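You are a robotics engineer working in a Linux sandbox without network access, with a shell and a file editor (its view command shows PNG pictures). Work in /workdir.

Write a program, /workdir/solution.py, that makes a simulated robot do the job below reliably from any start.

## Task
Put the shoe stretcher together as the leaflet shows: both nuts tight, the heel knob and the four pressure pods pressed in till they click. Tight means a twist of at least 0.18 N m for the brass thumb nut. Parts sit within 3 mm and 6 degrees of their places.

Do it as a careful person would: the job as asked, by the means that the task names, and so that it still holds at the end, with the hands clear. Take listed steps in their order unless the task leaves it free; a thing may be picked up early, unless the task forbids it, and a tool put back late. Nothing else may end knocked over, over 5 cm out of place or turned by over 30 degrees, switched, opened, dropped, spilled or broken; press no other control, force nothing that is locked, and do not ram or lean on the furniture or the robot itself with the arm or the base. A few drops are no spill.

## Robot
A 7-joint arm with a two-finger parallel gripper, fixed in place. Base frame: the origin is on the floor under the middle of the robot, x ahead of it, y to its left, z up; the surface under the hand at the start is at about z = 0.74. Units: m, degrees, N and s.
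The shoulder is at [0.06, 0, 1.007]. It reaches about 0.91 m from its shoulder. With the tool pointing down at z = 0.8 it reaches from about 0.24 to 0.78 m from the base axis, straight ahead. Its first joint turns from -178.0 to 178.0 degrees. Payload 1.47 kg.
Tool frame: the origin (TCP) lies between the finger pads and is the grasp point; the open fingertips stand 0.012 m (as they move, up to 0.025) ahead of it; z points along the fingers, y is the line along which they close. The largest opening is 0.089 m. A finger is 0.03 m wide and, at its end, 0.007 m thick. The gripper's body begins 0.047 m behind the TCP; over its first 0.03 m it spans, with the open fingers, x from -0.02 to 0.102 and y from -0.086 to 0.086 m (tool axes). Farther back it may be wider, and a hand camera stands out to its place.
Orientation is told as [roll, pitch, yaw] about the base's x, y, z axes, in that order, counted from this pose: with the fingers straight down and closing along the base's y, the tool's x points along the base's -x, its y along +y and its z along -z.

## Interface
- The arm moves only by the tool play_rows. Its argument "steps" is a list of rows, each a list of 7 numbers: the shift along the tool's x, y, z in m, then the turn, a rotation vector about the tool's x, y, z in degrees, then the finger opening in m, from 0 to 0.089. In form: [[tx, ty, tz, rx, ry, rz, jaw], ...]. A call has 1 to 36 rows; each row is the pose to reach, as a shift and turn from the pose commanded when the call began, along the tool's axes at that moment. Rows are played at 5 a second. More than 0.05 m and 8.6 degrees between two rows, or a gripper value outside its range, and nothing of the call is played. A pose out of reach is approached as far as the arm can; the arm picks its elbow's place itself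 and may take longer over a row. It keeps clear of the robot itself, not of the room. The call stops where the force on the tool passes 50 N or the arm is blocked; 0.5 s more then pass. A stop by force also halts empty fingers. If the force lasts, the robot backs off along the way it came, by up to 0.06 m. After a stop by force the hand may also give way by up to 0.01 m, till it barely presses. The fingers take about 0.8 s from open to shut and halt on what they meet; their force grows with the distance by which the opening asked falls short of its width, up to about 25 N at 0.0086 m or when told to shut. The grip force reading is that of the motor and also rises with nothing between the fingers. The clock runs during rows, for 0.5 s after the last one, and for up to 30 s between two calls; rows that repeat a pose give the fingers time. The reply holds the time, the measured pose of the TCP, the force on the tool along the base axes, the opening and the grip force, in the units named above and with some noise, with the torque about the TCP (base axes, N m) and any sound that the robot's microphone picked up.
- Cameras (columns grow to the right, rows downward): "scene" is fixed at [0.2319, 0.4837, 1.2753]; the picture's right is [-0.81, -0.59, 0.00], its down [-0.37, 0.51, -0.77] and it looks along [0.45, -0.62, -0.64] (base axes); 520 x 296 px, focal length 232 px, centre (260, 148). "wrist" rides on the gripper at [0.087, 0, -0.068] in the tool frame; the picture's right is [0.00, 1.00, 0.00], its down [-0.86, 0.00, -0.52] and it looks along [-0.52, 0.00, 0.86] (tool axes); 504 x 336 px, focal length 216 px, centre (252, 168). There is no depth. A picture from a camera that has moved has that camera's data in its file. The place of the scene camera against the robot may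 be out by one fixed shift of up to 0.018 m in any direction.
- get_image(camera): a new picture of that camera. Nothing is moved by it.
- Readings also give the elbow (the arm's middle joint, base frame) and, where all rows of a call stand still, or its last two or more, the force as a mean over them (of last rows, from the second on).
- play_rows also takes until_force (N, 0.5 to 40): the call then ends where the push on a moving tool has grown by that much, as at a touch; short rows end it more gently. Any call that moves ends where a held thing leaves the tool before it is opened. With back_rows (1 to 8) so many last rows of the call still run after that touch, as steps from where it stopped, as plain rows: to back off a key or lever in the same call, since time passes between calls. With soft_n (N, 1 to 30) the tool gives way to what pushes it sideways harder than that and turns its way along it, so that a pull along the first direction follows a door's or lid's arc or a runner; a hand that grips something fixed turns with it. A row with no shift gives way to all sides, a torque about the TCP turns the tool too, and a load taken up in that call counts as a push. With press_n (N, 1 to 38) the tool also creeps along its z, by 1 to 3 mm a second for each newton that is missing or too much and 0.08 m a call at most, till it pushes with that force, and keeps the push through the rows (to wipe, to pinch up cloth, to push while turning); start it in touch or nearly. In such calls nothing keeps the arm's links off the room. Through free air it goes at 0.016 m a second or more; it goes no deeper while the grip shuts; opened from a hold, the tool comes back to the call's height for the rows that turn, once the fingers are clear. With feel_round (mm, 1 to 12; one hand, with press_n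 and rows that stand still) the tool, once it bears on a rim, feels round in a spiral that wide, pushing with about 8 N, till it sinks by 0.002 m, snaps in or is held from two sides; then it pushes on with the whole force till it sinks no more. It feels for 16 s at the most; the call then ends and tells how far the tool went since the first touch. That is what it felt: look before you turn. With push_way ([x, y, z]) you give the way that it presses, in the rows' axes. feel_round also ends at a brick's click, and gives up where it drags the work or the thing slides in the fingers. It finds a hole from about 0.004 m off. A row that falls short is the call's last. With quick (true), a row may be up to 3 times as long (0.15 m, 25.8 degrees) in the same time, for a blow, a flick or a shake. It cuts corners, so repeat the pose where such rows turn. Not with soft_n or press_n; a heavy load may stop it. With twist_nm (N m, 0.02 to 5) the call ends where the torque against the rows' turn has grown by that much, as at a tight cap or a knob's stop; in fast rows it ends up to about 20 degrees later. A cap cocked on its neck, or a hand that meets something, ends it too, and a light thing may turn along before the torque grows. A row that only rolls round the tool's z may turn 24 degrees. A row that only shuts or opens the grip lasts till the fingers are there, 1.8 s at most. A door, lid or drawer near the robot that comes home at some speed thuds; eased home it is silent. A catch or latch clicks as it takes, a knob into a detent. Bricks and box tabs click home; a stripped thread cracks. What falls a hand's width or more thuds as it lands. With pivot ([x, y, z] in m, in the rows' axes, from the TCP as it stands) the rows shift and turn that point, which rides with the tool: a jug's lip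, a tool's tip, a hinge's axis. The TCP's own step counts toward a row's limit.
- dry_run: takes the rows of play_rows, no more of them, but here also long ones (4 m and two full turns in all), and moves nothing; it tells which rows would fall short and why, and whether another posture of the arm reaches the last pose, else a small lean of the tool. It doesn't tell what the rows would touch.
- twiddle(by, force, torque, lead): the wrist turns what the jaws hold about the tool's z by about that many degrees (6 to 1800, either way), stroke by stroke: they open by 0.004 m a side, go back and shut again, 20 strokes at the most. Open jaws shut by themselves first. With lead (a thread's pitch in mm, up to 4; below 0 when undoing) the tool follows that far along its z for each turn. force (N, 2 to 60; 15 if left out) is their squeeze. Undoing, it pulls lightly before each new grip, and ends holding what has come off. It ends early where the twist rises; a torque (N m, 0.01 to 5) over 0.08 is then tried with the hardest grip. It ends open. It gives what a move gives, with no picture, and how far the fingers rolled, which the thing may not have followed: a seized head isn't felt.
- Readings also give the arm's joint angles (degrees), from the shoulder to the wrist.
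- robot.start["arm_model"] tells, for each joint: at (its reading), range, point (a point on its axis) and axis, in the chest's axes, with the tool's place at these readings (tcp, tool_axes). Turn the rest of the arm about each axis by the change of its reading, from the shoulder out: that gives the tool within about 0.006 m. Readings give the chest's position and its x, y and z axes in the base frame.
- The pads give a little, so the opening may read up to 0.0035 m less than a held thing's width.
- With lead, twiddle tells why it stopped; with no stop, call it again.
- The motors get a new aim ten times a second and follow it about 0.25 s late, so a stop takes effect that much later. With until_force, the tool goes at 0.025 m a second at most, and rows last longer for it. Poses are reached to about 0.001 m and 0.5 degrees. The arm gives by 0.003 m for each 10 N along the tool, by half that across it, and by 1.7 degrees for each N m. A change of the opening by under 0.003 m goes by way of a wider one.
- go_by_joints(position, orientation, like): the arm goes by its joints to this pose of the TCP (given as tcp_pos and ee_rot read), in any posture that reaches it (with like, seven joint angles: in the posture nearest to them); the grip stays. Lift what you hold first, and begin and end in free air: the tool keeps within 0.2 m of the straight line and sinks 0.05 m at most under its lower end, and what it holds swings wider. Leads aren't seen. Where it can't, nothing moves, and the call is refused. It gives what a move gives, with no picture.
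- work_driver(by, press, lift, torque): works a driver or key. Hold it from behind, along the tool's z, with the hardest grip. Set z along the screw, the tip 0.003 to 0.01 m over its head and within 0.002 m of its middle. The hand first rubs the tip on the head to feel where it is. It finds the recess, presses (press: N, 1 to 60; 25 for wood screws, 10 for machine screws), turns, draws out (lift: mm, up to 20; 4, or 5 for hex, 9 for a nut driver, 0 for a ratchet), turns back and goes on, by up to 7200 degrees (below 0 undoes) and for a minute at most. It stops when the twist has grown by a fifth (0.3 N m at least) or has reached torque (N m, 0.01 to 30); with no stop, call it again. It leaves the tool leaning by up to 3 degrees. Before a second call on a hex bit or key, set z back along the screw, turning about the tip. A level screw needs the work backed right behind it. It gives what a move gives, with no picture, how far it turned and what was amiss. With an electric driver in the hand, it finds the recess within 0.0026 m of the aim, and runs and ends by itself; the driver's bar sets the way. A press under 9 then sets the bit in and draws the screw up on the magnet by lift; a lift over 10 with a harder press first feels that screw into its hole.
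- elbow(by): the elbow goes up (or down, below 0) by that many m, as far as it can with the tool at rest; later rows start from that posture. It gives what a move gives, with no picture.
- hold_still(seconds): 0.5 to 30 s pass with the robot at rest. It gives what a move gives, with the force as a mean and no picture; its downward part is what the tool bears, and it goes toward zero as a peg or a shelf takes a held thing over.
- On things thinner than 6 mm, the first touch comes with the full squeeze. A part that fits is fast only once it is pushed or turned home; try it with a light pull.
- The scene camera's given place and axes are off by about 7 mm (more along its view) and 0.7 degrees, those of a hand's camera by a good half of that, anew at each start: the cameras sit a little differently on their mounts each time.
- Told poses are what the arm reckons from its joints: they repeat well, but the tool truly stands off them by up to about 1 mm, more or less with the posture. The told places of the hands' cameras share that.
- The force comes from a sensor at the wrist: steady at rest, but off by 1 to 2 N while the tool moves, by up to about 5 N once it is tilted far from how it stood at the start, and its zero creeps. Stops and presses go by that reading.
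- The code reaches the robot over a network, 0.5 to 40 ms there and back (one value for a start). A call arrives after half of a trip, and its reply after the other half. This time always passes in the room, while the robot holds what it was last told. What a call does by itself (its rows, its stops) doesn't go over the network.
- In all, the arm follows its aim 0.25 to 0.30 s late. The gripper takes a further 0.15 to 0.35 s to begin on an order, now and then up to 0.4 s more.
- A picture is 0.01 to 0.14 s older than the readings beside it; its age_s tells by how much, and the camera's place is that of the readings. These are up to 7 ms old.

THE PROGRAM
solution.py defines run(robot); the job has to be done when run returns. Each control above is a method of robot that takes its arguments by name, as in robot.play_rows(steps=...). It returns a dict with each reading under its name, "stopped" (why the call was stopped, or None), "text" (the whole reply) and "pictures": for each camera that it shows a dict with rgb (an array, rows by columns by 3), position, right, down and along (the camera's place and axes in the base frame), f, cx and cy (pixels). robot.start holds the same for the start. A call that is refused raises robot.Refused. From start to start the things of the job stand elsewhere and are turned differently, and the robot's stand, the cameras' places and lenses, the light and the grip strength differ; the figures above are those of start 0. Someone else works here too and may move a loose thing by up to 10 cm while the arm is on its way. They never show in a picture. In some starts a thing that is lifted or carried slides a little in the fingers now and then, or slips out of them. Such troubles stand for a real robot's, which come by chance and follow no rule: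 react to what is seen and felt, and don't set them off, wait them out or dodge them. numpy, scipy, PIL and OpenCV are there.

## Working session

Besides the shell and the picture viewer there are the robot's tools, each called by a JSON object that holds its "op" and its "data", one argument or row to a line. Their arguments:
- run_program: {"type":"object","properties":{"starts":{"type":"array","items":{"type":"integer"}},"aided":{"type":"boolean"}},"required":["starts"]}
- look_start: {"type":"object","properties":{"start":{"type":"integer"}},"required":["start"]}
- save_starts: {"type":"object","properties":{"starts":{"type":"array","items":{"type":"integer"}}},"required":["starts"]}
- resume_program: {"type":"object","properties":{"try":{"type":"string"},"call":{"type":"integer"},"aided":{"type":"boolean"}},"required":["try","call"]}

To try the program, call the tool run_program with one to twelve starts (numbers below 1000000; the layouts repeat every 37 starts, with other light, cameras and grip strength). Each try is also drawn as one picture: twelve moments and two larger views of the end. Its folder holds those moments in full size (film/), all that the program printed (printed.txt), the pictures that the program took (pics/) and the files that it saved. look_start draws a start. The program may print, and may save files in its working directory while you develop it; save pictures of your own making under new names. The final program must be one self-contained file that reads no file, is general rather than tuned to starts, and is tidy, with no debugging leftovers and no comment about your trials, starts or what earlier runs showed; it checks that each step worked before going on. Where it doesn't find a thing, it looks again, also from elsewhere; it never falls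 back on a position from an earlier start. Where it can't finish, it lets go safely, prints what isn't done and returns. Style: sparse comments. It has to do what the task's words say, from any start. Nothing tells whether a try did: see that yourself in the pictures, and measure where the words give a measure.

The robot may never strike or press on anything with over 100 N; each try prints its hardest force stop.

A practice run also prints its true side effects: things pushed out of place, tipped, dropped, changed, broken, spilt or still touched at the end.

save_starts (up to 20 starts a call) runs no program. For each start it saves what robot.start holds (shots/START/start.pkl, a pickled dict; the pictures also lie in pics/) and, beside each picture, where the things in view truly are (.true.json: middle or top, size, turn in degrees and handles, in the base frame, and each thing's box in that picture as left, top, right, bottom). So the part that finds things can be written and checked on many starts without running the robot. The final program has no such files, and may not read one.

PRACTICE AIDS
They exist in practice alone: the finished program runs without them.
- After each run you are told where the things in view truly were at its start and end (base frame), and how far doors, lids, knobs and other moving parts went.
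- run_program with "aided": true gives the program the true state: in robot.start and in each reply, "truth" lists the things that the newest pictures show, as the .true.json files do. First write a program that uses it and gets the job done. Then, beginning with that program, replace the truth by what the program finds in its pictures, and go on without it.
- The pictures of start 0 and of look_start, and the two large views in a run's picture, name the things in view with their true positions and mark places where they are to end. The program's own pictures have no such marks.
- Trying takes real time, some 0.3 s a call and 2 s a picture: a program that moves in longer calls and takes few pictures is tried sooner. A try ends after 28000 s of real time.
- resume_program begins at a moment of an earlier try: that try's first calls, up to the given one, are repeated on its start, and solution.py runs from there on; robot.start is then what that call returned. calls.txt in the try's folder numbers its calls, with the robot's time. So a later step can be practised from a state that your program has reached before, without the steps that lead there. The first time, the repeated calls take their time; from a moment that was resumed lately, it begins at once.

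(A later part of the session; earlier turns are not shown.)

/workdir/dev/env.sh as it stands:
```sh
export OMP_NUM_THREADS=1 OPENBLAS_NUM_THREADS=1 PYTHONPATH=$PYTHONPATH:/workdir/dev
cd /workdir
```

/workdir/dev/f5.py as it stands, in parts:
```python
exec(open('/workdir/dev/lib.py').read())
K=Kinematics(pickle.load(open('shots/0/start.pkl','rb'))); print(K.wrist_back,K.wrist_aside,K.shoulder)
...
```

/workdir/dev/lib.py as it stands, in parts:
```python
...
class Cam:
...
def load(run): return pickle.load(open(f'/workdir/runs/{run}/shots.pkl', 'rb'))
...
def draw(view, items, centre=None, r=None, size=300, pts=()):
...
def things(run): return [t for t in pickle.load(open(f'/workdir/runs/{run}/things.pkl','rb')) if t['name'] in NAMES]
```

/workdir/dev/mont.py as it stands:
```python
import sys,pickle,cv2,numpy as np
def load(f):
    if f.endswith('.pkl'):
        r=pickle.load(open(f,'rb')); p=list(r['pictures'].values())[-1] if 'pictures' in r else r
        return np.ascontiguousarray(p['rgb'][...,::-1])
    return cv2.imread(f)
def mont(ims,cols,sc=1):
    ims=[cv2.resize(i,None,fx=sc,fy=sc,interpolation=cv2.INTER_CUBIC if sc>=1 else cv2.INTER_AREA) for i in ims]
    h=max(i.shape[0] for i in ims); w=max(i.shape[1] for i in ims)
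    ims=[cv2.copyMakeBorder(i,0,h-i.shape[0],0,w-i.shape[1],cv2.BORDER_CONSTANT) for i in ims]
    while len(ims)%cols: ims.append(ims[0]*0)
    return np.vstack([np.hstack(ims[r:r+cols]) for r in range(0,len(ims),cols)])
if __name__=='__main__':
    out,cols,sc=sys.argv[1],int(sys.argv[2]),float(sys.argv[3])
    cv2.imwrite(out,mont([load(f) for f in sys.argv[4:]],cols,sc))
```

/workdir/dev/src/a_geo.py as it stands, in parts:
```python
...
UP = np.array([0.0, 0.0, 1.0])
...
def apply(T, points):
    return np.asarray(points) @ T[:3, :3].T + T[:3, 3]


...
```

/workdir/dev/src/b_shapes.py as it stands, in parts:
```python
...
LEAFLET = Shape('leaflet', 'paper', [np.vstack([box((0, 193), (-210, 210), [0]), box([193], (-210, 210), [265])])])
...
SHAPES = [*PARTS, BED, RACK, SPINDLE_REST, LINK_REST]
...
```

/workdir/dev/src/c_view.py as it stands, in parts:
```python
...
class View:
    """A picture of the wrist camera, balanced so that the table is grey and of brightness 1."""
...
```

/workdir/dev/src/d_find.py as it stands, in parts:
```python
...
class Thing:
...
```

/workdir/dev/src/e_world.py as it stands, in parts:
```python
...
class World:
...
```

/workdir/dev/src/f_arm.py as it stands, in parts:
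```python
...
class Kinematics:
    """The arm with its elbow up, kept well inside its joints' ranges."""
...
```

```bash
cd /workdir; cut -c1-230 runs/013_start2/log.txt | grep -v track_bed
```

```text
   3.3 c2 #1   sweep 
   7.4 c4 #2    raise_elbow [-32.7 -14.2 -28.  132.6 -14.8  24.4  11.1]
   8.3 c5 #2       ~ [ 314.1 -463.8  303.2] g88.8  {'out of reach, approached as far as the arm can': 'row 1'}
  18.1 c13 #6    raise_elbow [ 36.  -13.5  22.2 132.3  11.6  24.7  -8.2]
  19.0 c14 #6       ~ [335.3 451.8 304.3] g88.8  {'out of reach, approached as far as the arm can': 'row 1'}
  27.5 c22 #10   raise_elbow [-27.4 -38.5 -21.8 139.3 -17.3  62.8  15.2]
  34.0 c23 #10      ~ [ 266.4 -297.1  306.2] g88.8  {'out of reach, approached as far as the arm can': 'row 1'}
  37.2 c25 #11   raise_elbow [-33.1 -13.3  27.3 141.    7.4  51.2 125.3]
  38.2 c26 #11      ~ [439.8 -34.9 161. ] g88.8  {'out of reach, approached as far as the arm can': 'row 1'}
  44.8 c30 #13   raise_elbow [-18.5   1.2  29.2 134.3  -1.1  44.6 -31.8]
  45.7 c31 #13      ~ [482.8  79.1 123.3] g88.8  {'out of reach, approached as far as the arm can': 'row 1'}
  49.2 c33 #14  get_bearings -> spindle [633. -79.  19.] t0 q0.76; link [ 607. -274.   14.] t0 q0.86; pod rack [ 383. -300.    7.] t0 q0.85; left toe block [582. 337.  18.] t0 q0.91; right toe block [478. 328.  18.] t0 q0.91; heel
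  49.2 c33 #14  mount ======== wedge
  49.2 c33 #14     raise_elbow [ -26.2   -7.1   25.1  141.     4.1   45.4 -138. ]
  66.2 c34 #14        ~ [453.9  -6.9 132.1] g88.8  {'out of reach, approached as far as the arm can': 'row 1'}
  68.6 c36 #15     raise_elbow [  -1.2   35.7   24.1   94.5  -17.    53.8 -104.6]
  69.7 c37 #15        ~ [625.2 189.1  85.5] g88.8  {'out of reach, approached as far as the arm can': 'row 1'}
  72.8 c41 #17    inspect -> [576. 140.  14.] 170 wedge [576. 139.  14.] t0 q0.71  [4.4s]
  72.8 c41 #17   find -> [576.  139.2  13.5] yaw -177.3 tilt 0.0 q0.71 TRUE d[-0.  -1.2 -0.5] yaw -177.0 tilt 0 [4.4s]
  72.8 c41 #17   plan -> w16 (0, 0)>(0, 0) at [-10.   0.  16.] g29,29 SEAT 
  91.5 c50 #19   pick -> gap 16.3 off [0.8 0.  0.4] [-0.1 -0.  -0.4] 
  95.8 c52 #20   measure_hold -> True q0.78 TRUE d[-0.3 -0.7  0.3] yaw -89.0 tilt 0 
 101.4 c56 #20     ~ [467.5 -64.4  44.9] g16.3 stopped in row 8: touch 
 101.4 c56 #20   release at [75.1  0.3 15. ] yaw -0.3 tilt 0.1 F[0.5 0.  0.1]
 107.4 c62 #22   misfit -> [ 0.6 -0.4] TRUE d[ 0.3 -0.1 -0.1] yaw -89.0 tilt 0 
 107.4 c62 #22  mount ======== spindle
 113.7 c68 #25    inspect -> [633. -79.  19.] 220   
 120.9 c74 #28    inspect -> [662. 156.  19.] 220   
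 127.1 c80 #31    inspect -> [633. -79.  19.] 320 link [ 607. -274.   14.] t0 q0.86; orange pod [ 466. -204.   10.] t0 q0.88; spindle [634. -79.  19.] t0 q0.80 [('wood', [775.0, -189.0]), ('wood', [782.0, -146.0]), ('blue', [796.0
 133.9 c86 #34    inspect -> [634. -79.  19.] 220 spindle [634. -78.  20.] t0 q0.71  
 133.9 c86 #34   find -> [633.7 -78.4  19.6] yaw -96.5 tilt 0.0 q0.71 TRUE d[-0.7 -0.6  0.4] yaw -97.0 tilt 11 [4.2s]
 133.9 c86 #34   plan -> w8 (0, 0)>(0, 0) at [-18.   -0.   11.3] g21,12 SEAT 
 146.4 c95 #36   pick -> gap 7.8 off [-0.4  0.1  0. ] [ 0.  -0.1 -0.1] 
 150.3 c97 #37   measure_hold -> True q0.72 SLID q0.80 [ 0.4 -0.  -0.8] [0.  0.6 0. ] TRUE d[ 0.2 -0.4 -0.5] yaw -89.0 tilt 12 
 155.8 c100 #37     ~ [464.2  79.6  44.7] g7.8 stopped in row 12: touch 
 155.8 c100 #37   release at [-59.9   0.4  34.3] yaw -0.1 tilt -0.2 F[ 0.1  0.3 -1.6]
 162.0 c106 #39   misfit -> [ 1.  -0.4] TRUE d[ 0.1 -0.   0.4] yaw -89.0 tilt 11 
 162.0 c106 #39  mount ======== heel block
 168.7 c112 #42    inspect -> [709. 389.  22.] 170 heel block [709. 389.  22.] t0 q0.84  
 168.7 c112 #42   find -> [709.1 389.   22.5] yaw -162.5 tilt 0.0 q0.84 TRUE d[-0.1 -1.  -0.5] yaw -163.0 tilt 0 
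 168.7 c112 #42   plan -> w54 (10, 0)>(10, 0) at [11.5  0.   7. ] g67,67 SEAT 
 182.0 c121 #44   pick -> gap 53.6 off [ 0.8 -0.   0.9] [ 0.2 -0.2 -0.1] 
 187.1 c123 #45   measure_hold -> True q0.61 SLID q0.73 [-0.7  0.   0.6] [-0.  -1.5 -0. ] TRUE d[ 0.  -0.7  1.2] yaw -89.0 tilt 2 
 195.9 c128 #45   release at [-100.3   -0.1   14.4] yaw 0.2 tilt 0.1 F[ 0.3  0.5 -0.8]
 202.0 c134 #47   misfit -> [ 0.7 -0.5] TRUE d[ 0.3 -0.6  0. ] yaw -89.0 tilt 0 
 202.0 c134 #47  mount ======== left toe block
 208.3 c140 #50    inspect -> [582. 337.  18.] 170 right toe block [478. 328.  18.] t0 q0.91; left toe block [582. 337.  18.] t0 q0.78  
 208.3 c140 #50   find -> [582.4 336.6  18. ] yaw -96.6 tilt 0.0 q0.78 TRUE d[-0.4 -0.6  0. ] yaw -97.0 tilt 0 
 208.3 c140 #50   plan -> w40 (0, 0)>(0, 0) at [-6.5  0.5 21.9] g53,53 SEAT 
 221.5 c149 #52   pick -> gap 39.2 off [-0.7  0.2  0.1] [ 0.4 -0.   0.2] 
 227.0 c151 #53   measure_hold -> True q0.75 SLID q0.83 [-0.3  0.   0.6] [-0. -0.  0.] TRUE d[ 0.2 -0.2  0.9] yaw -89.0 tilt 0 
 237.0 c156 #53     ~ [495.6 -72.5  82. ] g39.2 stopped in row 25: touch 
 240.5 c157 #53      ~ [495.7 -72.8  66. ] g39.2 stopped in row 5: it sank and bears again, or is held from two sides {'the tool went since the first touch': [-0.0006, 0.0001, -0.0154]}
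 240.5 c157 #53   press -> (8,) {'feel_round': 4} [495.7 -72.8  66. ] tip 42.0 F[-0.3  0.2  3.1] 
 240.5 c157 #53   release at [24.4 25.9 24.9] yaw -0.1 tilt 0.9 F[-0.3  0.2  3.1]
 246.5 c163 #55   misfit -> [ 0.8 -0.5] TRUE d[-0.2  0.   0.5] yaw -90.0 tilt 0 
 246.5 c163 #55  mount ======== right toe block
 253.4 c169 #58    inspect -> [478. 328.  18.] 170 right toe block [478. 328.  18.] t0 q0.88  
 253.4 c169 #58   find -> [478.1 328.2  18. ] yaw -65.3 tilt 0.0 q0.88 TRUE d[ 0.9 -0.2  0. ] yaw -65.0 tilt 0 
 253.4 c169 #58   plan -> w40 (0, 0)>(0, 0) at [-6.5 -0.5 21.9] g53,53 SEAT 
 267.0 c178 #60   pick -> gap 39.2 off [ 0.4 -0.4 -0.1] [0.1 0.2 0.1] 
 272.3 c180 #61   measure_hold -> True q0.68 TRUE d[ 0.7 -0.8  0.5] yaw -89.0 tilt 0 
 284.2 c185 #61   release at [ 24.2 -25.7  27. ] yaw -0.4 tilt 0.3 F[ 0.5  0.4 -1.5]
 290.2 c191 #63   misfit -> [ 0.7 -0.6] TRUE d[ 0.2 -0.1  0.6] yaw -88.0 tilt 0 
 290.2 c191 #63  mount ======== link
 296.6 c197 #66    inspect -> [ 607. -274.   14.] 170 link [ 607. -274.   14.] t1 q0.86  
 296.6 c197 #66   find -> [ 607.  -273.9   13.7] yaw 14.7 tilt 0.7 q0.86 TRUE d[ 0.  -1.1  0.3] yaw -75.0 tilt 0 
 296.6 c197 #66   plan -> w24 (5, 1)>(5, 0) at [-2.   0.  21.9] g37,37 SEAT 
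 310.2 c206 #68   pick -> gap 24.1 off [ 0.  -0.1 -0.3] [-0.1 -0.  -0.2] 
 314.1 c208 #69   measure_hold -> True q0.86 TRUE d[ 0.4 -0.6  0.6] yaw -88.0 tilt 1 
 321.8 c213 #69   release at [24.   0.4 64.7] yaw 90.0 tilt 179.6 F[ 0.4  0.3 -0.7]
 326.9 c217 #70    raise_elbow [  9.2  -1.4 -21.7 137.7  -1.   43.8 -12.5]
 327.8 c218 #70       ~ [463.5 -89.8 119.6] g88.8  {'out of reach, approached as far as the arm can': 'row 1'}
 329.4 c220 #71   misfit -> [ 0.7 -0.4] TRUE d[-0.7 -0.8  0.9] yaw -90.0 tilt 0 
 329.4 c220 #71  mount ======== thumb nut
 337.0 c226 #74    inspect -> [ 599. -351.    5.] 170 thumb nut [ 600. -351.    5.] t0 q0.84  
 337.0 c226 #74   find -> [ 599.8 -351.     5.4] yaw -0.5 tilt 0.0 q0.84 TRUE d[-0.8 -1.  -0.4] yaw 21.0 tilt 0 
 337.0 c226 #74   plan -> w26 (0, 0)>(0, 0) at [ 0.  0. 22.] g39,39 SEAT 
 337.0 c226 #74    raise_elbow [-20.2  35.  -20.4  96.   15.1  51.7 -48.3]
 339.8 c227 #74       ~ [ 533.6 -358.4   78.2] g88.8  {'out of reach, approached as far as the arm can': 'row 1'}
 351.0 c236 #76   pick -> gap 25.5 off [ 0.5 -0.1 -0.9] [-0.1 -0.1  2.4] 
 351.0 c236 #76   raise_elbow [-16.6  48.5 -22.9  80.4  21.   55.2 -14. ]
 352.1 c237 #76      ~ [ 599.6 -350.5   42. ] g25.5  {'out of reach, approached as far as the arm can': 'row 1'}
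 356.6 c239 #77   measure_hold -> True q0.83 TRUE d[-0.4  0.2 -0.2] yaw 22.0 tilt 0 
 363.2 c244 #77     ~ [491.8 -21.8  90.6] g25.2 stopped in row 9: touch 
 363.2 c244 #77   release at [23.7 26.5 64.1] yaw -120.0 tilt 0.1 F[ 0.5  0.7 -0.2]
 369.9 c250 #79   misfit -> [0.1 5.7] TRUE d[-0.2 -0.2 -0.1] yaw 21.0 tilt 0 
 369.9 c250 #79   tighten 
 441.0 c256 #79      ~ [491.6 -21.8  87.8] g38.5  {'fingers rolled': 1030.0, 'strokes': 7}
 503.4 c257 #79      ~ [492.1 -22.   84.8] g38.5  {'fingers rolled': 900.0, 'strokes': 6}
 565.3 c258 #79      ~ [492.3 -21.7  84. ] g38.5 the twist at the wrist rose to the torque asked for {'fingers rolled': 475.0, 'strokes': 7}
 571.6 c264 #81   misfit -> [ 0.1 -0.5] TRUE d[ 0.1 -0.4  0.1] yaw 7.0 tilt 0 
 571.6 c264 #81  mount ======== thumb nut
 578.3 c270 #84    inspect -> [ 437. -437.    5.] 170 thumb nut [ 437. -437.    5.] t0 q0.84  
 578.3 c270 #84   find -> [ 437.  -437.     5.4] yaw -5.3 tilt 0.0 q0.84 TRUE d[-0.  -1.  -0.4] yaw 103.0 tilt 0 
 578.3 c270 #84   plan -> w26 (0, 0)>(0, 0) at [ 0.  0. 22.] g39,39 SEAT 
 594.4 c279 #86   pick -> gap 25.9 off [ 0.7 -0.1 -0.1] [ 0.5  0.  -0.7] 
 594.4 c279 #86   raise_elbow [-18.3  40.4 -36.  100.6  29.7  48.9 -17.4]
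 595.5 c280 #86      ~ [ 437.  -437.1   42. ] g25.9  {'out of reach, approached as far as the arm can': 'row 1'}
 600.8 c282 #87   measure_hold -> True q0.79 TRUE d[-0.4 -0.2 -0.1] yaw 124.0 tilt 0 
 607.7 c287 #87     ~ [439.8 -23.   91.5] g25.9 stopped in row 9: touch 
 607.7 c287 #87   release at [ 23.9 -25.9  64.2] yaw -119.9 tilt 0.1 F[ 0.6  0.6 -0.2]
 614.7 c293 #89   misfit -> [0.2 5.9] TRUE d[-0.2 -0.9 -0.3] yaw 124.0 tilt 0 
 614.7 c293 #89   tighten 
 686.7 c299 #89      ~ [440.2 -23.   88.7] g40.0  {'fingers rolled': 1030.0, 'strokes': 7}
 748.4 c300 #89      ~ [439.4 -23.   85.8] g39.6  {'fingers rolled': 900.0, 'strokes': 6}
 818.9 c301 #89      ~ [439.9 -23.2  85.4] g38.5 the twist at the wrist rose to the torque asked for {'fingers rolled': 456.0, 'strokes': 8}
 825.2 c307 #91   misfit -> [ 0.1 -0.6] TRUE d[ 0.1 -0.8  0.2] yaw 107.0 tilt 0 
 825.2 c307 #91  mount ======== heel knob
 830.7 c313 #94    inspect -> [351. 104.  11.] 170 heel knob [351. 104.  11.] t0 q0.82  
 830.7 c313 #94   find -> [350.9 103.6  11.4] yaw 2.2 tilt 0.0 q0.82 TRUE d[ 0.1 -0.6 -0.4] yaw 171.0 tilt 0 
 830.7 c313 #94   plan -> w20 (0, 0)>(0, 0) at [-0.  -0.  20.6] g33,33 SEAT 
 834.3 c315 #95    !! pick Setback it is no longer where it was
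 834.3 c315 #95   recover 
 839.4 c320 #97     raise_elbow [  7.1 -15.8  24.8 158.3  11.2  36.5   4. ]
 840.3 c321 #97        ~ [334.7 159.9  85.3] g88.8  {'out of reach, approached as far as the arm can': 'row 1'}
 841.7 c323 #98    inspect -> [351. 104.  11.] 170 heel knob [286. 170.   8.] t58 q0.77  
 843.7 c325 #99     raise_elbow [  5.2 -25.6  20.4 167.3  14.1  38.   -4.9]
 844.6 c326 #99        ~ [308.3 103.3  80.5] g88.8  {'out of reach, approached as far as the arm can': 'row 1'}
 846.3 c328 #100     raise_elbow [ 14.5 -18.6  35.5 159.8  18.2  37.   16.1]
 847.5 c329 #100        ~ [269.8 226.1  81.9] g88.8  {'out of reach, approached as far as the arm can': 'row 1'}
 849.0 c331 #101    inspect -> [286. 170.   8.] 170 heel knob [285. 170.   8.] t64 q0.82  
 849.0 c331 #101   find -> [285.5 169.9   7.6] yaw 102.6 tilt 63.8 q0.82 TRUE d[0.5 0.1 0.4] yaw 144.0 tilt 63 
 849.0 c331 #101   plan -> w20 (58, 11)>(-5, 0) at [-9.5  0.  29.6] g28,33 SEAT 
 863.4 c340 #103   pick -> gap 18.5 off [-0.2  0.   1.4] [-0.8  0.2  0.9] 
 863.4 c340 #103   raise_elbow [ 39.   28.   26.2 127.4 -39.3  86.8 158.9]
 864.5 c341 #103      ~ [283.3 190.4  46.1] g18.5  {'out of reach, approached as far as the arm can': 'row 1'}
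 869.0 c343 #104   measure_hold -> True q0.73 TRUE d[-0.  -0.   0.2] yaw -154.0 tilt 1 
 875.5 c348 #104   release at [-99.9   1.2  52.9] yaw -75.1 tilt 0.3 F[1.1 0.5 0.6]
 882.3 c354 #106   misfit -> [0.2 0.3] TRUE d[ 0.6 -0.4  1.3] yaw -154.0 tilt 0 
 887.3 c357 #106     ~ [463.3 101.5 100.2] g0.0 stopped in row 5: touch {'heard': 'snap'}
 890.3 c358 #106   press -> (30,) {'rows': 12} [464.6 101.8  99.3] tip 75.0 F[-10.   -2.2  26.6] 
 894.6 c363 #108   misfit -> [ 0.4 -0.4] TRUE d[ 0.5 -0.5  1. ] yaw -154.0 tilt 0 
 894.6 c363 #108  mount ======== blue pod
 900.5 c369 #111    inspect -> [293. -38.  10.] 170 blue pod [293. -38.  10.] t0 q0.87  
 900.5 c369 #111   find -> [292.8 -37.6  10.5] yaw 0.7 tilt 0.0 q0.87 TRUE d[ 0.2 -0.4 -0.5] yaw 53.0 tilt 0 
 900.5 c369 #111   plan -> w21 (0, 0)>(0, 0) at [ 0.  0. 22.] g34,34 SEAT 
 913.4 c378 #113   pick -> gap 20.7 off [ 0.8 -0.5  0.2] [-0.  -0.3  1.5] 
 916.6 c380 #114   measure_hold -> True q0.63 TRUE d[-0.6 -0.2  0.5] yaw 10.0 tilt 1 
 923.0 c385 #114   release at [67.9 26.6 45.7] yaw -150.1 tilt 0.4 F[ 2.  -1.4  0.2]
 929.7 c391 #116   misfit -> [0.4 0.9] TRUE d[ 0.1 -0.7  0.6] yaw 11.0 tilt 0 
 935.4 c394 #116     ~ [492.7 -66.3  88.4] g0.0 stopped in row 5: touch {'heard': 'snap'}
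 938.3 c395 #116   press -> (30,) {'rows': 12} [493.1 -66.3  87.9] tip 63.6 F[-11.7   3.   27.2] 
 942.8 c400 #118   misfit -> [0.6 0.3] TRUE d[-0.5 -0.7  0.2] yaw 11.0 tilt 0 
 942.8 c400 #118  mount ======== blue pod
 950.3 c406 #121    inspect -> [ 338. -413.   10.] 170 blue pod [ 337. -413.   10.] t0 q0.93  
 950.3 c406 #121   find -> [ 337.4 -413.5   10.5] yaw -4.5 tilt 0.0 q0.93 TRUE d[-0.4 -0.5 -0.5] yaw -63.0 tilt 0 
 950.3 c406 #121   plan -> w21 (0, 0)>(0, 0) at [ 0.  0. 22.] g34,34 SEAT 
 962.5 c415 #123   pick -> gap 20.7 off [ 1.  -0.   0.2] [ 0.  -0.   2.9] 
 967.7 c417 #124   measure_hold -> True q0.65 TRUE d[-0.9 -0.4  0.5] yaw -70.0 tilt 1 
 974.5 c422 #124   release at [ 67.8 -25.6  44.5] yaw -149.7 tilt 0.1 F[ 1.7  0.9 -0.4]
 981.2 c428 #126   misfit -> [0.7 0.6] TRUE d[ 0.2 -0.4  0.9] yaw -68.0 tilt 0 
 986.7 c431 #126     ~ [441.3 -67.4  88.7] g0.0 stopped in row 5: touch {'heard': 'snap'}
 989.7 c432 #126   press -> (30,) {'rows': 12} [442.  -67.2  88. ] tip 63.7 F[-11.5   3.1  26.8] 
 994.0 c437 #128   misfit -> [ 0.4 -0.5] TRUE d[-0.2 -0.3  1. ] yaw -68.0 tilt 0 
 994.0 c437 #128  mount ======== orange pod
 999.9 c443 #131    inspect -> [321.  12.  10.] 170 orange pod [321.  12.  10.] t0 q0.93  
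 999.9 c443 #131   find -> [320.9  12.   10.5] yaw 3.1 tilt 0.0 q0.93 TRUE d[ 0.1 -0.  -0.5] yaw -3.0 tilt 0 
 999.9 c443 #131   plan -> w16 (0, 0)>(0, 0) at [-0. -0. 22.] g29,29 SEAT 
1013.0 c452 #133   pick -> gap 15.9 off [ 0.6 -0.2  0. ] [ 0.3 -0.1 -2.3] 
1016.4 c454 #134   measure_hold -> True q0.81 TRUE d[-0.2 -0.9  0.3] yaw 37.0 tilt 1 
1022.6 c459 #134     ~ [ 487.8 -104.8   82.6] g15.9 stopped in row 6: touch 
1025.2 c460 #134      ~ [ 487.9 -104.5   76.6] g15.9 stopped in row 5: it sank and bears again, or is held from two sides {'the tool went since the first touch': [0.0001, 0.0, 0.0002]}
1025.2 c460 #134   press -> (8,) {'feel_round': 4} [ 487.9 -104.5   76.6] tip 51.6 F[1.1 1.6 5. ] 
1025.2 c460 #134   release at [105.6  20.5  44.1] yaw 135.3 tilt 0.2 F[1.1 1.6 5. ]
1031.9 c466 #136   misfit -> [0.3 0.4] TRUE d[ 0.1 -0.4  1.1] yaw 37.0 tilt 0 
1037.3 c469 #136     ~ [ 487.8 -104.2   88.2] g0.0 stopped in row 5: touch {'heard': 'snap'}
1040.2 c470 #136   press -> (30,) {'rows': 12} [ 488.3 -104.3   87.8] tip 63.5 F[-11.7   3.9  27. ] 
1045.8 c476 #138   misfit -> [ 0.4 -0.8] TRUE d[-0.2 -0.5  1.3] yaw 37.0 tilt 0 
1045.8 c476 #138  mount ======== orange pod
1051.2 c482 #141    inspect -> [ 466. -204.   10.] 170 orange pod [ 466. -205.   10.] t0 q0.88  
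1051.2 c482 #141   find -> [ 466.2 -204.6   10.5] yaw 0.1 tilt 0.0 q0.88 TRUE d[-0.2 -0.4 -0.5] yaw 139.0 tilt 0 
1051.2 c482 #141   plan -> w16 (0, 0)>(0, 0) at [ 0.  0. 22.] g29,29 SEAT 
1064.8 c491 #143   pick -> gap 15.9 off [ 0.8 -0.1 -0.1] [ 0.  -0.   0.2] 
1067.0 c493 #144   measure_hold -> True q0.79 SLID q0.85 [-1.9  0.   2.1] [ 0.   2.3 -0. ] TRUE d[ 1.  -1.3  2.6] yaw 125.0 tilt 0 
1073.7 c498 #144   release at [105.6 -20.3  44.5] yaw -135.2 tilt 0.2 F[ 1.1  0.7 -0.3]
1078.8 c502 #145    raise_elbow [ -3.1  -9.8 -20.9 146.6  -5.5  42.3  24.1]
1079.7 c503 #145       ~ [ 399.2 -150.6  118.4] g88.8  {'out of reach, approached as far as the arm can': 'row 1'}
1081.3 c505 #146   misfit -> [0.6 0.3] TRUE d[ 0.1 -0.8  1.2] yaw 119.0 tilt 0 
1086.6 c508 #146     ~ [ 448.2 -104.9   88.9] g0.0 stopped in row 4: touch {'heard': 'snap'}
1089.6 c509 #146   press -> (30,) {'rows': 12} [ 449.1 -105.2   88. ] tip 63.7 F[-9.9  3.8 26.6] 
1092.2 c512 #147    raise_elbow [ -4.   -9.7 -20.2 146.5  -4.5  42.6  22.6]
1093.2 c513 #147       ~ [ 398.8 -150.5  118.3] g88.4  {'out of reach, approached as far as the arm can': 'row 1'}
1094.8 c515 #148   misfit -> [ 0.4 -0.6] TRUE d[ 0.1 -0.5  1.1] yaw 119.0 tilt 0 
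1094.8 c515 #148  recover 
1098.3 c517 #148  END cpu 73
```

```bash
cd /workdir; head -30 runs/013_start0/log.txt | cut -c1-900
```

```text
   3.4 c2 #1   sweep 
   8.2 c4 #2    raise_elbow [-42.2 -14.4 -30.6 132.4 -16.9  24.8  12.6]
   9.1 c5 #2       ~ [ 209.1 -507.5  302.3] g88.8  {'out of reach, approached as far as the arm can': 'row 1'}
  27.5 c21 #10   raise_elbow [-35.1 -39.6 -24.8 139.  -20.6  64.2  17.9]
  34.0 c22 #10      ~ [ 198.6 -333.4  307. ] g88.8  {'out of reach, approached as far as the arm can': 'row 1'}
  47.2 c30 #14  get_bearings -> spindle [ 592. -197.   21.] t0 q0.70; link [ 447. -386.   14.] t0 q0.83; pod rack [ 333. -450.    7.] t0 q0.80; right toe block [327. 206.  18.] t0 q0.81; left toe block [451. 209.  18.] t0 q0.92; spindle rest [ 592. -192.   12.] t0 q0.80; heel block [592.  68.  22.] t0 q0.86; pod rack [ 502. -906.    7.] t0 q0.51; wedge [559. -23.  14.] t0 q0.76; thumb nut [ 654. -431.    5.] t0 q0.89; thumb nut [ 520. -370.    5.] t0 q0.90; heel knob [ 543. -531.   11.] t0 q0.76; blue pod [ 507. -318.   10.] t0 q0.88; blue pod [ 268. -199.   10.] t0 q0.89; orange pod [ 476. -552.   10.] t0 q0.86; orange pod [ 376. -340.   10.] t0 q0.83 PUZ [('red', [931.0, 392.0]), ('red', [865.0, 473.0]), ('wood', [306.0, -865.0]), ('wood', [852.0, 27.0]), ('wood', [451.0, -361.0]), ('wood', [783.0, -239.0]), ('wood', [857.0, -82.0]), ('wood', [794.0, -361.0]), ('wood', [446.0, -408.0])
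  47.2 c30 #14  mount ======== wedge
  71.0 c36 #17    inspect -> [559. -23.  14.] 170 wedge [559. -22.  14.] t0 q0.71  
  71.0 c36 #17   find -> [558.8 -22.3  13.5] yaw 169.7 tilt 0.0 q0.71 TRUE d[ 0.2  0.3 -0.5] yaw 170.0 tilt 0 
  71.0 c36 #17   plan -> w16 (0, 0)>(0, 0) at [-10.   0.  16.] g29,29 SEAT 
  87.8 c45 #19   pick -> gap 16.5 off [1.3 0.3 0. ] [-0.2 -0.  -0.8] 
  92.3 c47 #20   measure_hold -> True q0.80 TRUE d[-0.4 -0.1 -0.4] yaw -92.0 tilt 0 
  92.3 c47 #20   track_bed -> True [-0.4  0.2] -0.11 
  97.8 c51 #20   release at [75.2  0.3 15.3] yaw 0.1 tilt 0.1 F[-0.1  0.  -0.4]
 104.6 c57 #22    track_bed -> True [ 0.3 -0.2] 0.10 
 104.6 c57 #22   misfit -> [ 0.7 -0.4] TRUE d[ 0.3  0.8 -0.1] yaw -92.0 tilt 0 
 104.6 c57 #22  mount ======== spindle
 111.3 c63 #25    inspect -> [ 592. -197.   21.] 220   
 118.3 c69 #28    inspect -> [595.  40.  19.] 220   
 125.4 c75 #31    inspect -> [ 592. -197.   21.] 320 thumb nut [ 520. -369.    5.] t0 q0.90; blue pod [ 507. -318.   10.] t0 q0.88; spindle [ 592. -196.   20.] t0 q0.75 [('wood', [787.0, -261.0]), ('wood', [796.0, -209.0]), ('blue', [776.0, -69.0])] [5.8s]
 136.1 c81 #34    inspect -> [ 592. -196.   20.] 220   
 143.7 c87 #37    inspect -> [595.  40.  19.] 220   
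 143.7 c87 #37    sweep 
 149.6 c89 #38     raise_elbow [-28.9 -15.5 -37.5 131.6 -20.   25.4  13.4]
 150.5 c90 #38        ~ [ 264.1 -490.8  306.9] g88.8  {'out of reach, approached as far as the arm can': 'row 1'}
 152.9 c92 #39     raise_elbow [-11.  -13.  -25.8 131.3 -11.1  25.2   7.2]
 153.9 c93 #39        ~ [ 482.8 -324.4  305.6] g88.8  {'out of reach, approached as far as the arm can': 'row 1'}
 169.9 c107 #46     raise_elbow [-22.  -41.7 -30.5 138.4 -25.2  65.4  20.6]
 179.1 c108 #46        ~ [ 231.8 -321.4  307.1] g88.8  {'out of reach, approached as far as the arm can': 'row 1'}
 185.7 c114 #49    inspect -> [ 593. -196.   20.] 220 spindle [ 592. -195.   19.] t0 q0.76  
```

```bash
. /workdir/dev/env.sh; cat >> dev/lib.py <<'E'
BYNAME={s.name:s for s in SHAPES+[LEAFLET]}
def shots(run):
    f=open(glob.glob(f'/workdir/runs/{run}/shots.pk')[0],'rb'); out=[]
    while True:
        try: out.append(pickle.load(f))
        except EOFError: return out
def vw(s): return View(s['pic'],s['T'],s['gap'],Cam(s['mount']))
def world_of(s,run=None):
    W=World()
    for n,T,m in s['things']:
        t=Thing(BYNAME[n],T); t.mounted=m; W.things.append(t)
    if run:
        st=pickle.load(open(sorted(glob.glob(f'/workdir/runs/{run}/state*.pk'))[0],'rb')); n=W.table.size
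        W.table=np.unpackbits(st['table'])[:n].reshape(W.table.shape)>0; W.bare=np.unpackbits(st['bare'])[:n].reshape(W.table.shape)>0
        W.K=Kinematics.__new__(Kinematics); W.K.__dict__=st['K']
    return W
E
cat > dev/show.py <<'E'
"""show.py run n n n ... [zX] : montage of shots (0-based), with the model; z = zoom on picture part"""
exec(open('/workdir/dev/lib.py').read())
S=shots(sys.argv[1]); ims=[]; plain='plain' in sys.argv
for a in sys.argv[2:]:
    if a=='plain': continue
    n,*c=a.split('@'); s=S[int(n)]; v=vw(s)
    it=[] if plain else [(BYNAME[k],T) for k,T,m in s['things']]+([(BYNAME[s['held'][0]],s['T']@inv(s['held'][1]))] if s['held'] else [])
    if c:
        p=[float(x) for x in c[0].split(',')] if c[0]!='h' else [*apply(s['T'],UP*20),60]
        im=draw(v,it,np.array(p[:3]),int(p[3]) if len(p)>3 else 50,336)
    else: im=draw(v,it,size=504)
    ims.append(cv2.putText(im,n,(4,14),0,.5,(0,255,255)))
cv2.imwrite('/workdir/pics/m.png',mont(ims,min(len(ims),3 if ims[0].shape[1]>400 else 4)))
E
python dev/show.py 013_start0 22 23 24 25 26 27; grep '!!' runs/013_start0/log.txt | head -3; grep -B3 -m1 'no place' runs/013_start0/log.txt | cut -c1-300
```

```text
 194.8 c117 #50    !! pick Setback the fingers met something
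 212.4 c134 #56     !! inspect Setback there is no place to look from
 227.3 c147 #62     !! inspect Setback there is no place to look from
 207.8 c129 #54     raise_elbow [ -9.8  37.8  22.2  80.7 -14.9  64.3 -74.6]
 208.9 c130 #54        ~ [687.6  68.  141.7] g88.8  {'out of reach, approached as far as the arm can': 'row 1'}
 212.4 c134 #56    inspect -> [597.  40.  19.] 220   
 212.4 c134 #56     !! inspect Setback there is no place to look from
```

View /workdir/pics/m.png

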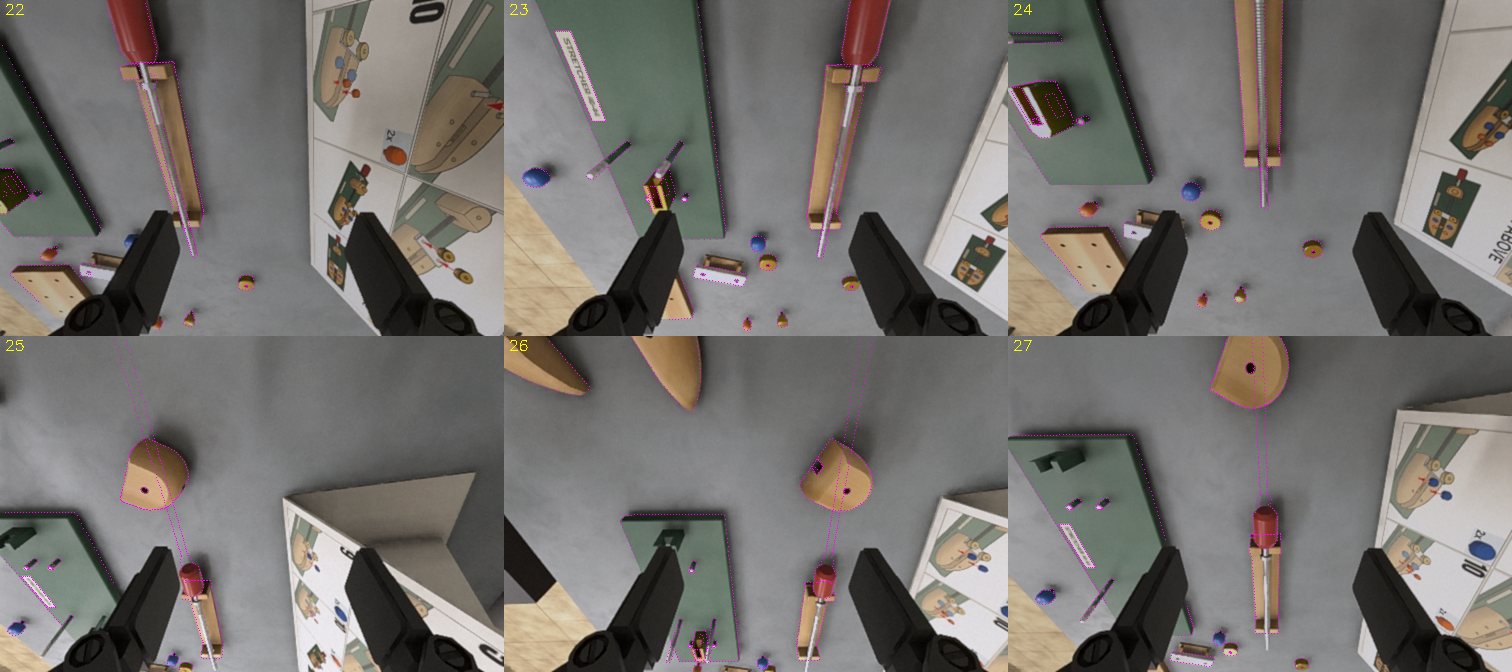

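```bash
. /workdir/dev/env.sh; grep -B6 -A3 -m1 'met something' runs/013_start0/log.txt | cut -c1-250; grep -h track_bed runs/013_start2/log.txt | cut -c1-80 | awk '{printf "%s %s %s %s %s %s | ", $3,$7,$8,$9,$10,$11}'; python dev/show.py 013_start0 48 49 50
```

```text
 169.9 c107 #46     raise_elbow [-22.  -41.7 -30.5 138.4 -25.2  65.4  20.6]
 179.1 c108 #46        ~ [ 231.8 -321.4  307.1] g88.8  {'out of reach, approached as far as the arm can': 'row 1'}
 185.7 c114 #49    inspect -> [ 593. -196.   20.] 220 spindle [ 592. -195.   19.] t0 q0.76  
 185.7 c114 #49   find -> [ 591.8 -195.5   18.6] yaw -91.1 tilt 0.0 q0.76 TRUE d[0.2 0.5 1.4] yaw -91.0 tilt 11 [20.0s]
 185.7 c114 #49   plan -> w8 (0, 0)>(0, 0) at [-18.   -0.   11.3] g21,12 SEAT 
 194.8 c117 #50      ~ [ 592.1 -177.7   31.1] g21.3 stopped in row 13: touch 
 194.8 c117 #50    !! pick Setback the fingers met something
 194.8 c117 #50   recover 
 196.2 c118 #50     raise_elbow [-37.2  31.3  20.7 106.3 -15.   44.8 -97.4]
 197.1 c119 #50        ~ [ 591.6 -177.5   56.2] g21.3  {'out of reach, approached as far as the arm can': 'row 1'}
#20 [ 0. -0.1] -0.03  | #22 [-0.1 0.1] -0.01   | #37 [-0.1 0.2] 0.23   | #39 [-0.1 -0.3] -0.18   | #45 [0.4 0.1] 0.15   | #47 [ 0.7 -0.2] -0.16  | #53 [-0.9 0. ] -0.21  | #55 [0.3 0.1] 0.13   | #61 [-0.1 -0.4] 0.16   | #63 [-0.3 0.4] 0.05   | #69 [ 0.3 -0.1] -0.11  | #71 [-0. 0.] 0.00   | #77 [ 0.2 -0.3] -0.03  | #79 [-0.5 0.4] -0.06   | #81 [-0. -0.2] 0.13   | #87 [0.6 0.3] -0.01   | #89 [-0.3 -0.3] -0.05   | #91 [0.1 0. ] 0.05  | #104 [-0.2 -0.3] -0.03   | #106 [0. 0.4] 0.02   | #108 [ 0.1 -0.2] -0.01  | #114 [-0. 0.3] -0.06   | #116 [-0. -0.2] -0.03   | #118 [0. 0.1] 0.10   | #124 [-0.2 -0.1] -0.08   | #126 [0.4 0.1] -0.03   | #128 [-0.2 -0.1] 0.07   | #134 [ 0.4 -0.2] 0.05  |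 #136 [-0.2 0.2] -0.03   | #138 [0.1 0. ] -0.06  | #144 [-0.6 -0.4] 0.07   | #146 [0.1 0.6] -0.05   | #148 [ 0.2 -0.3] 0.07  | 
```

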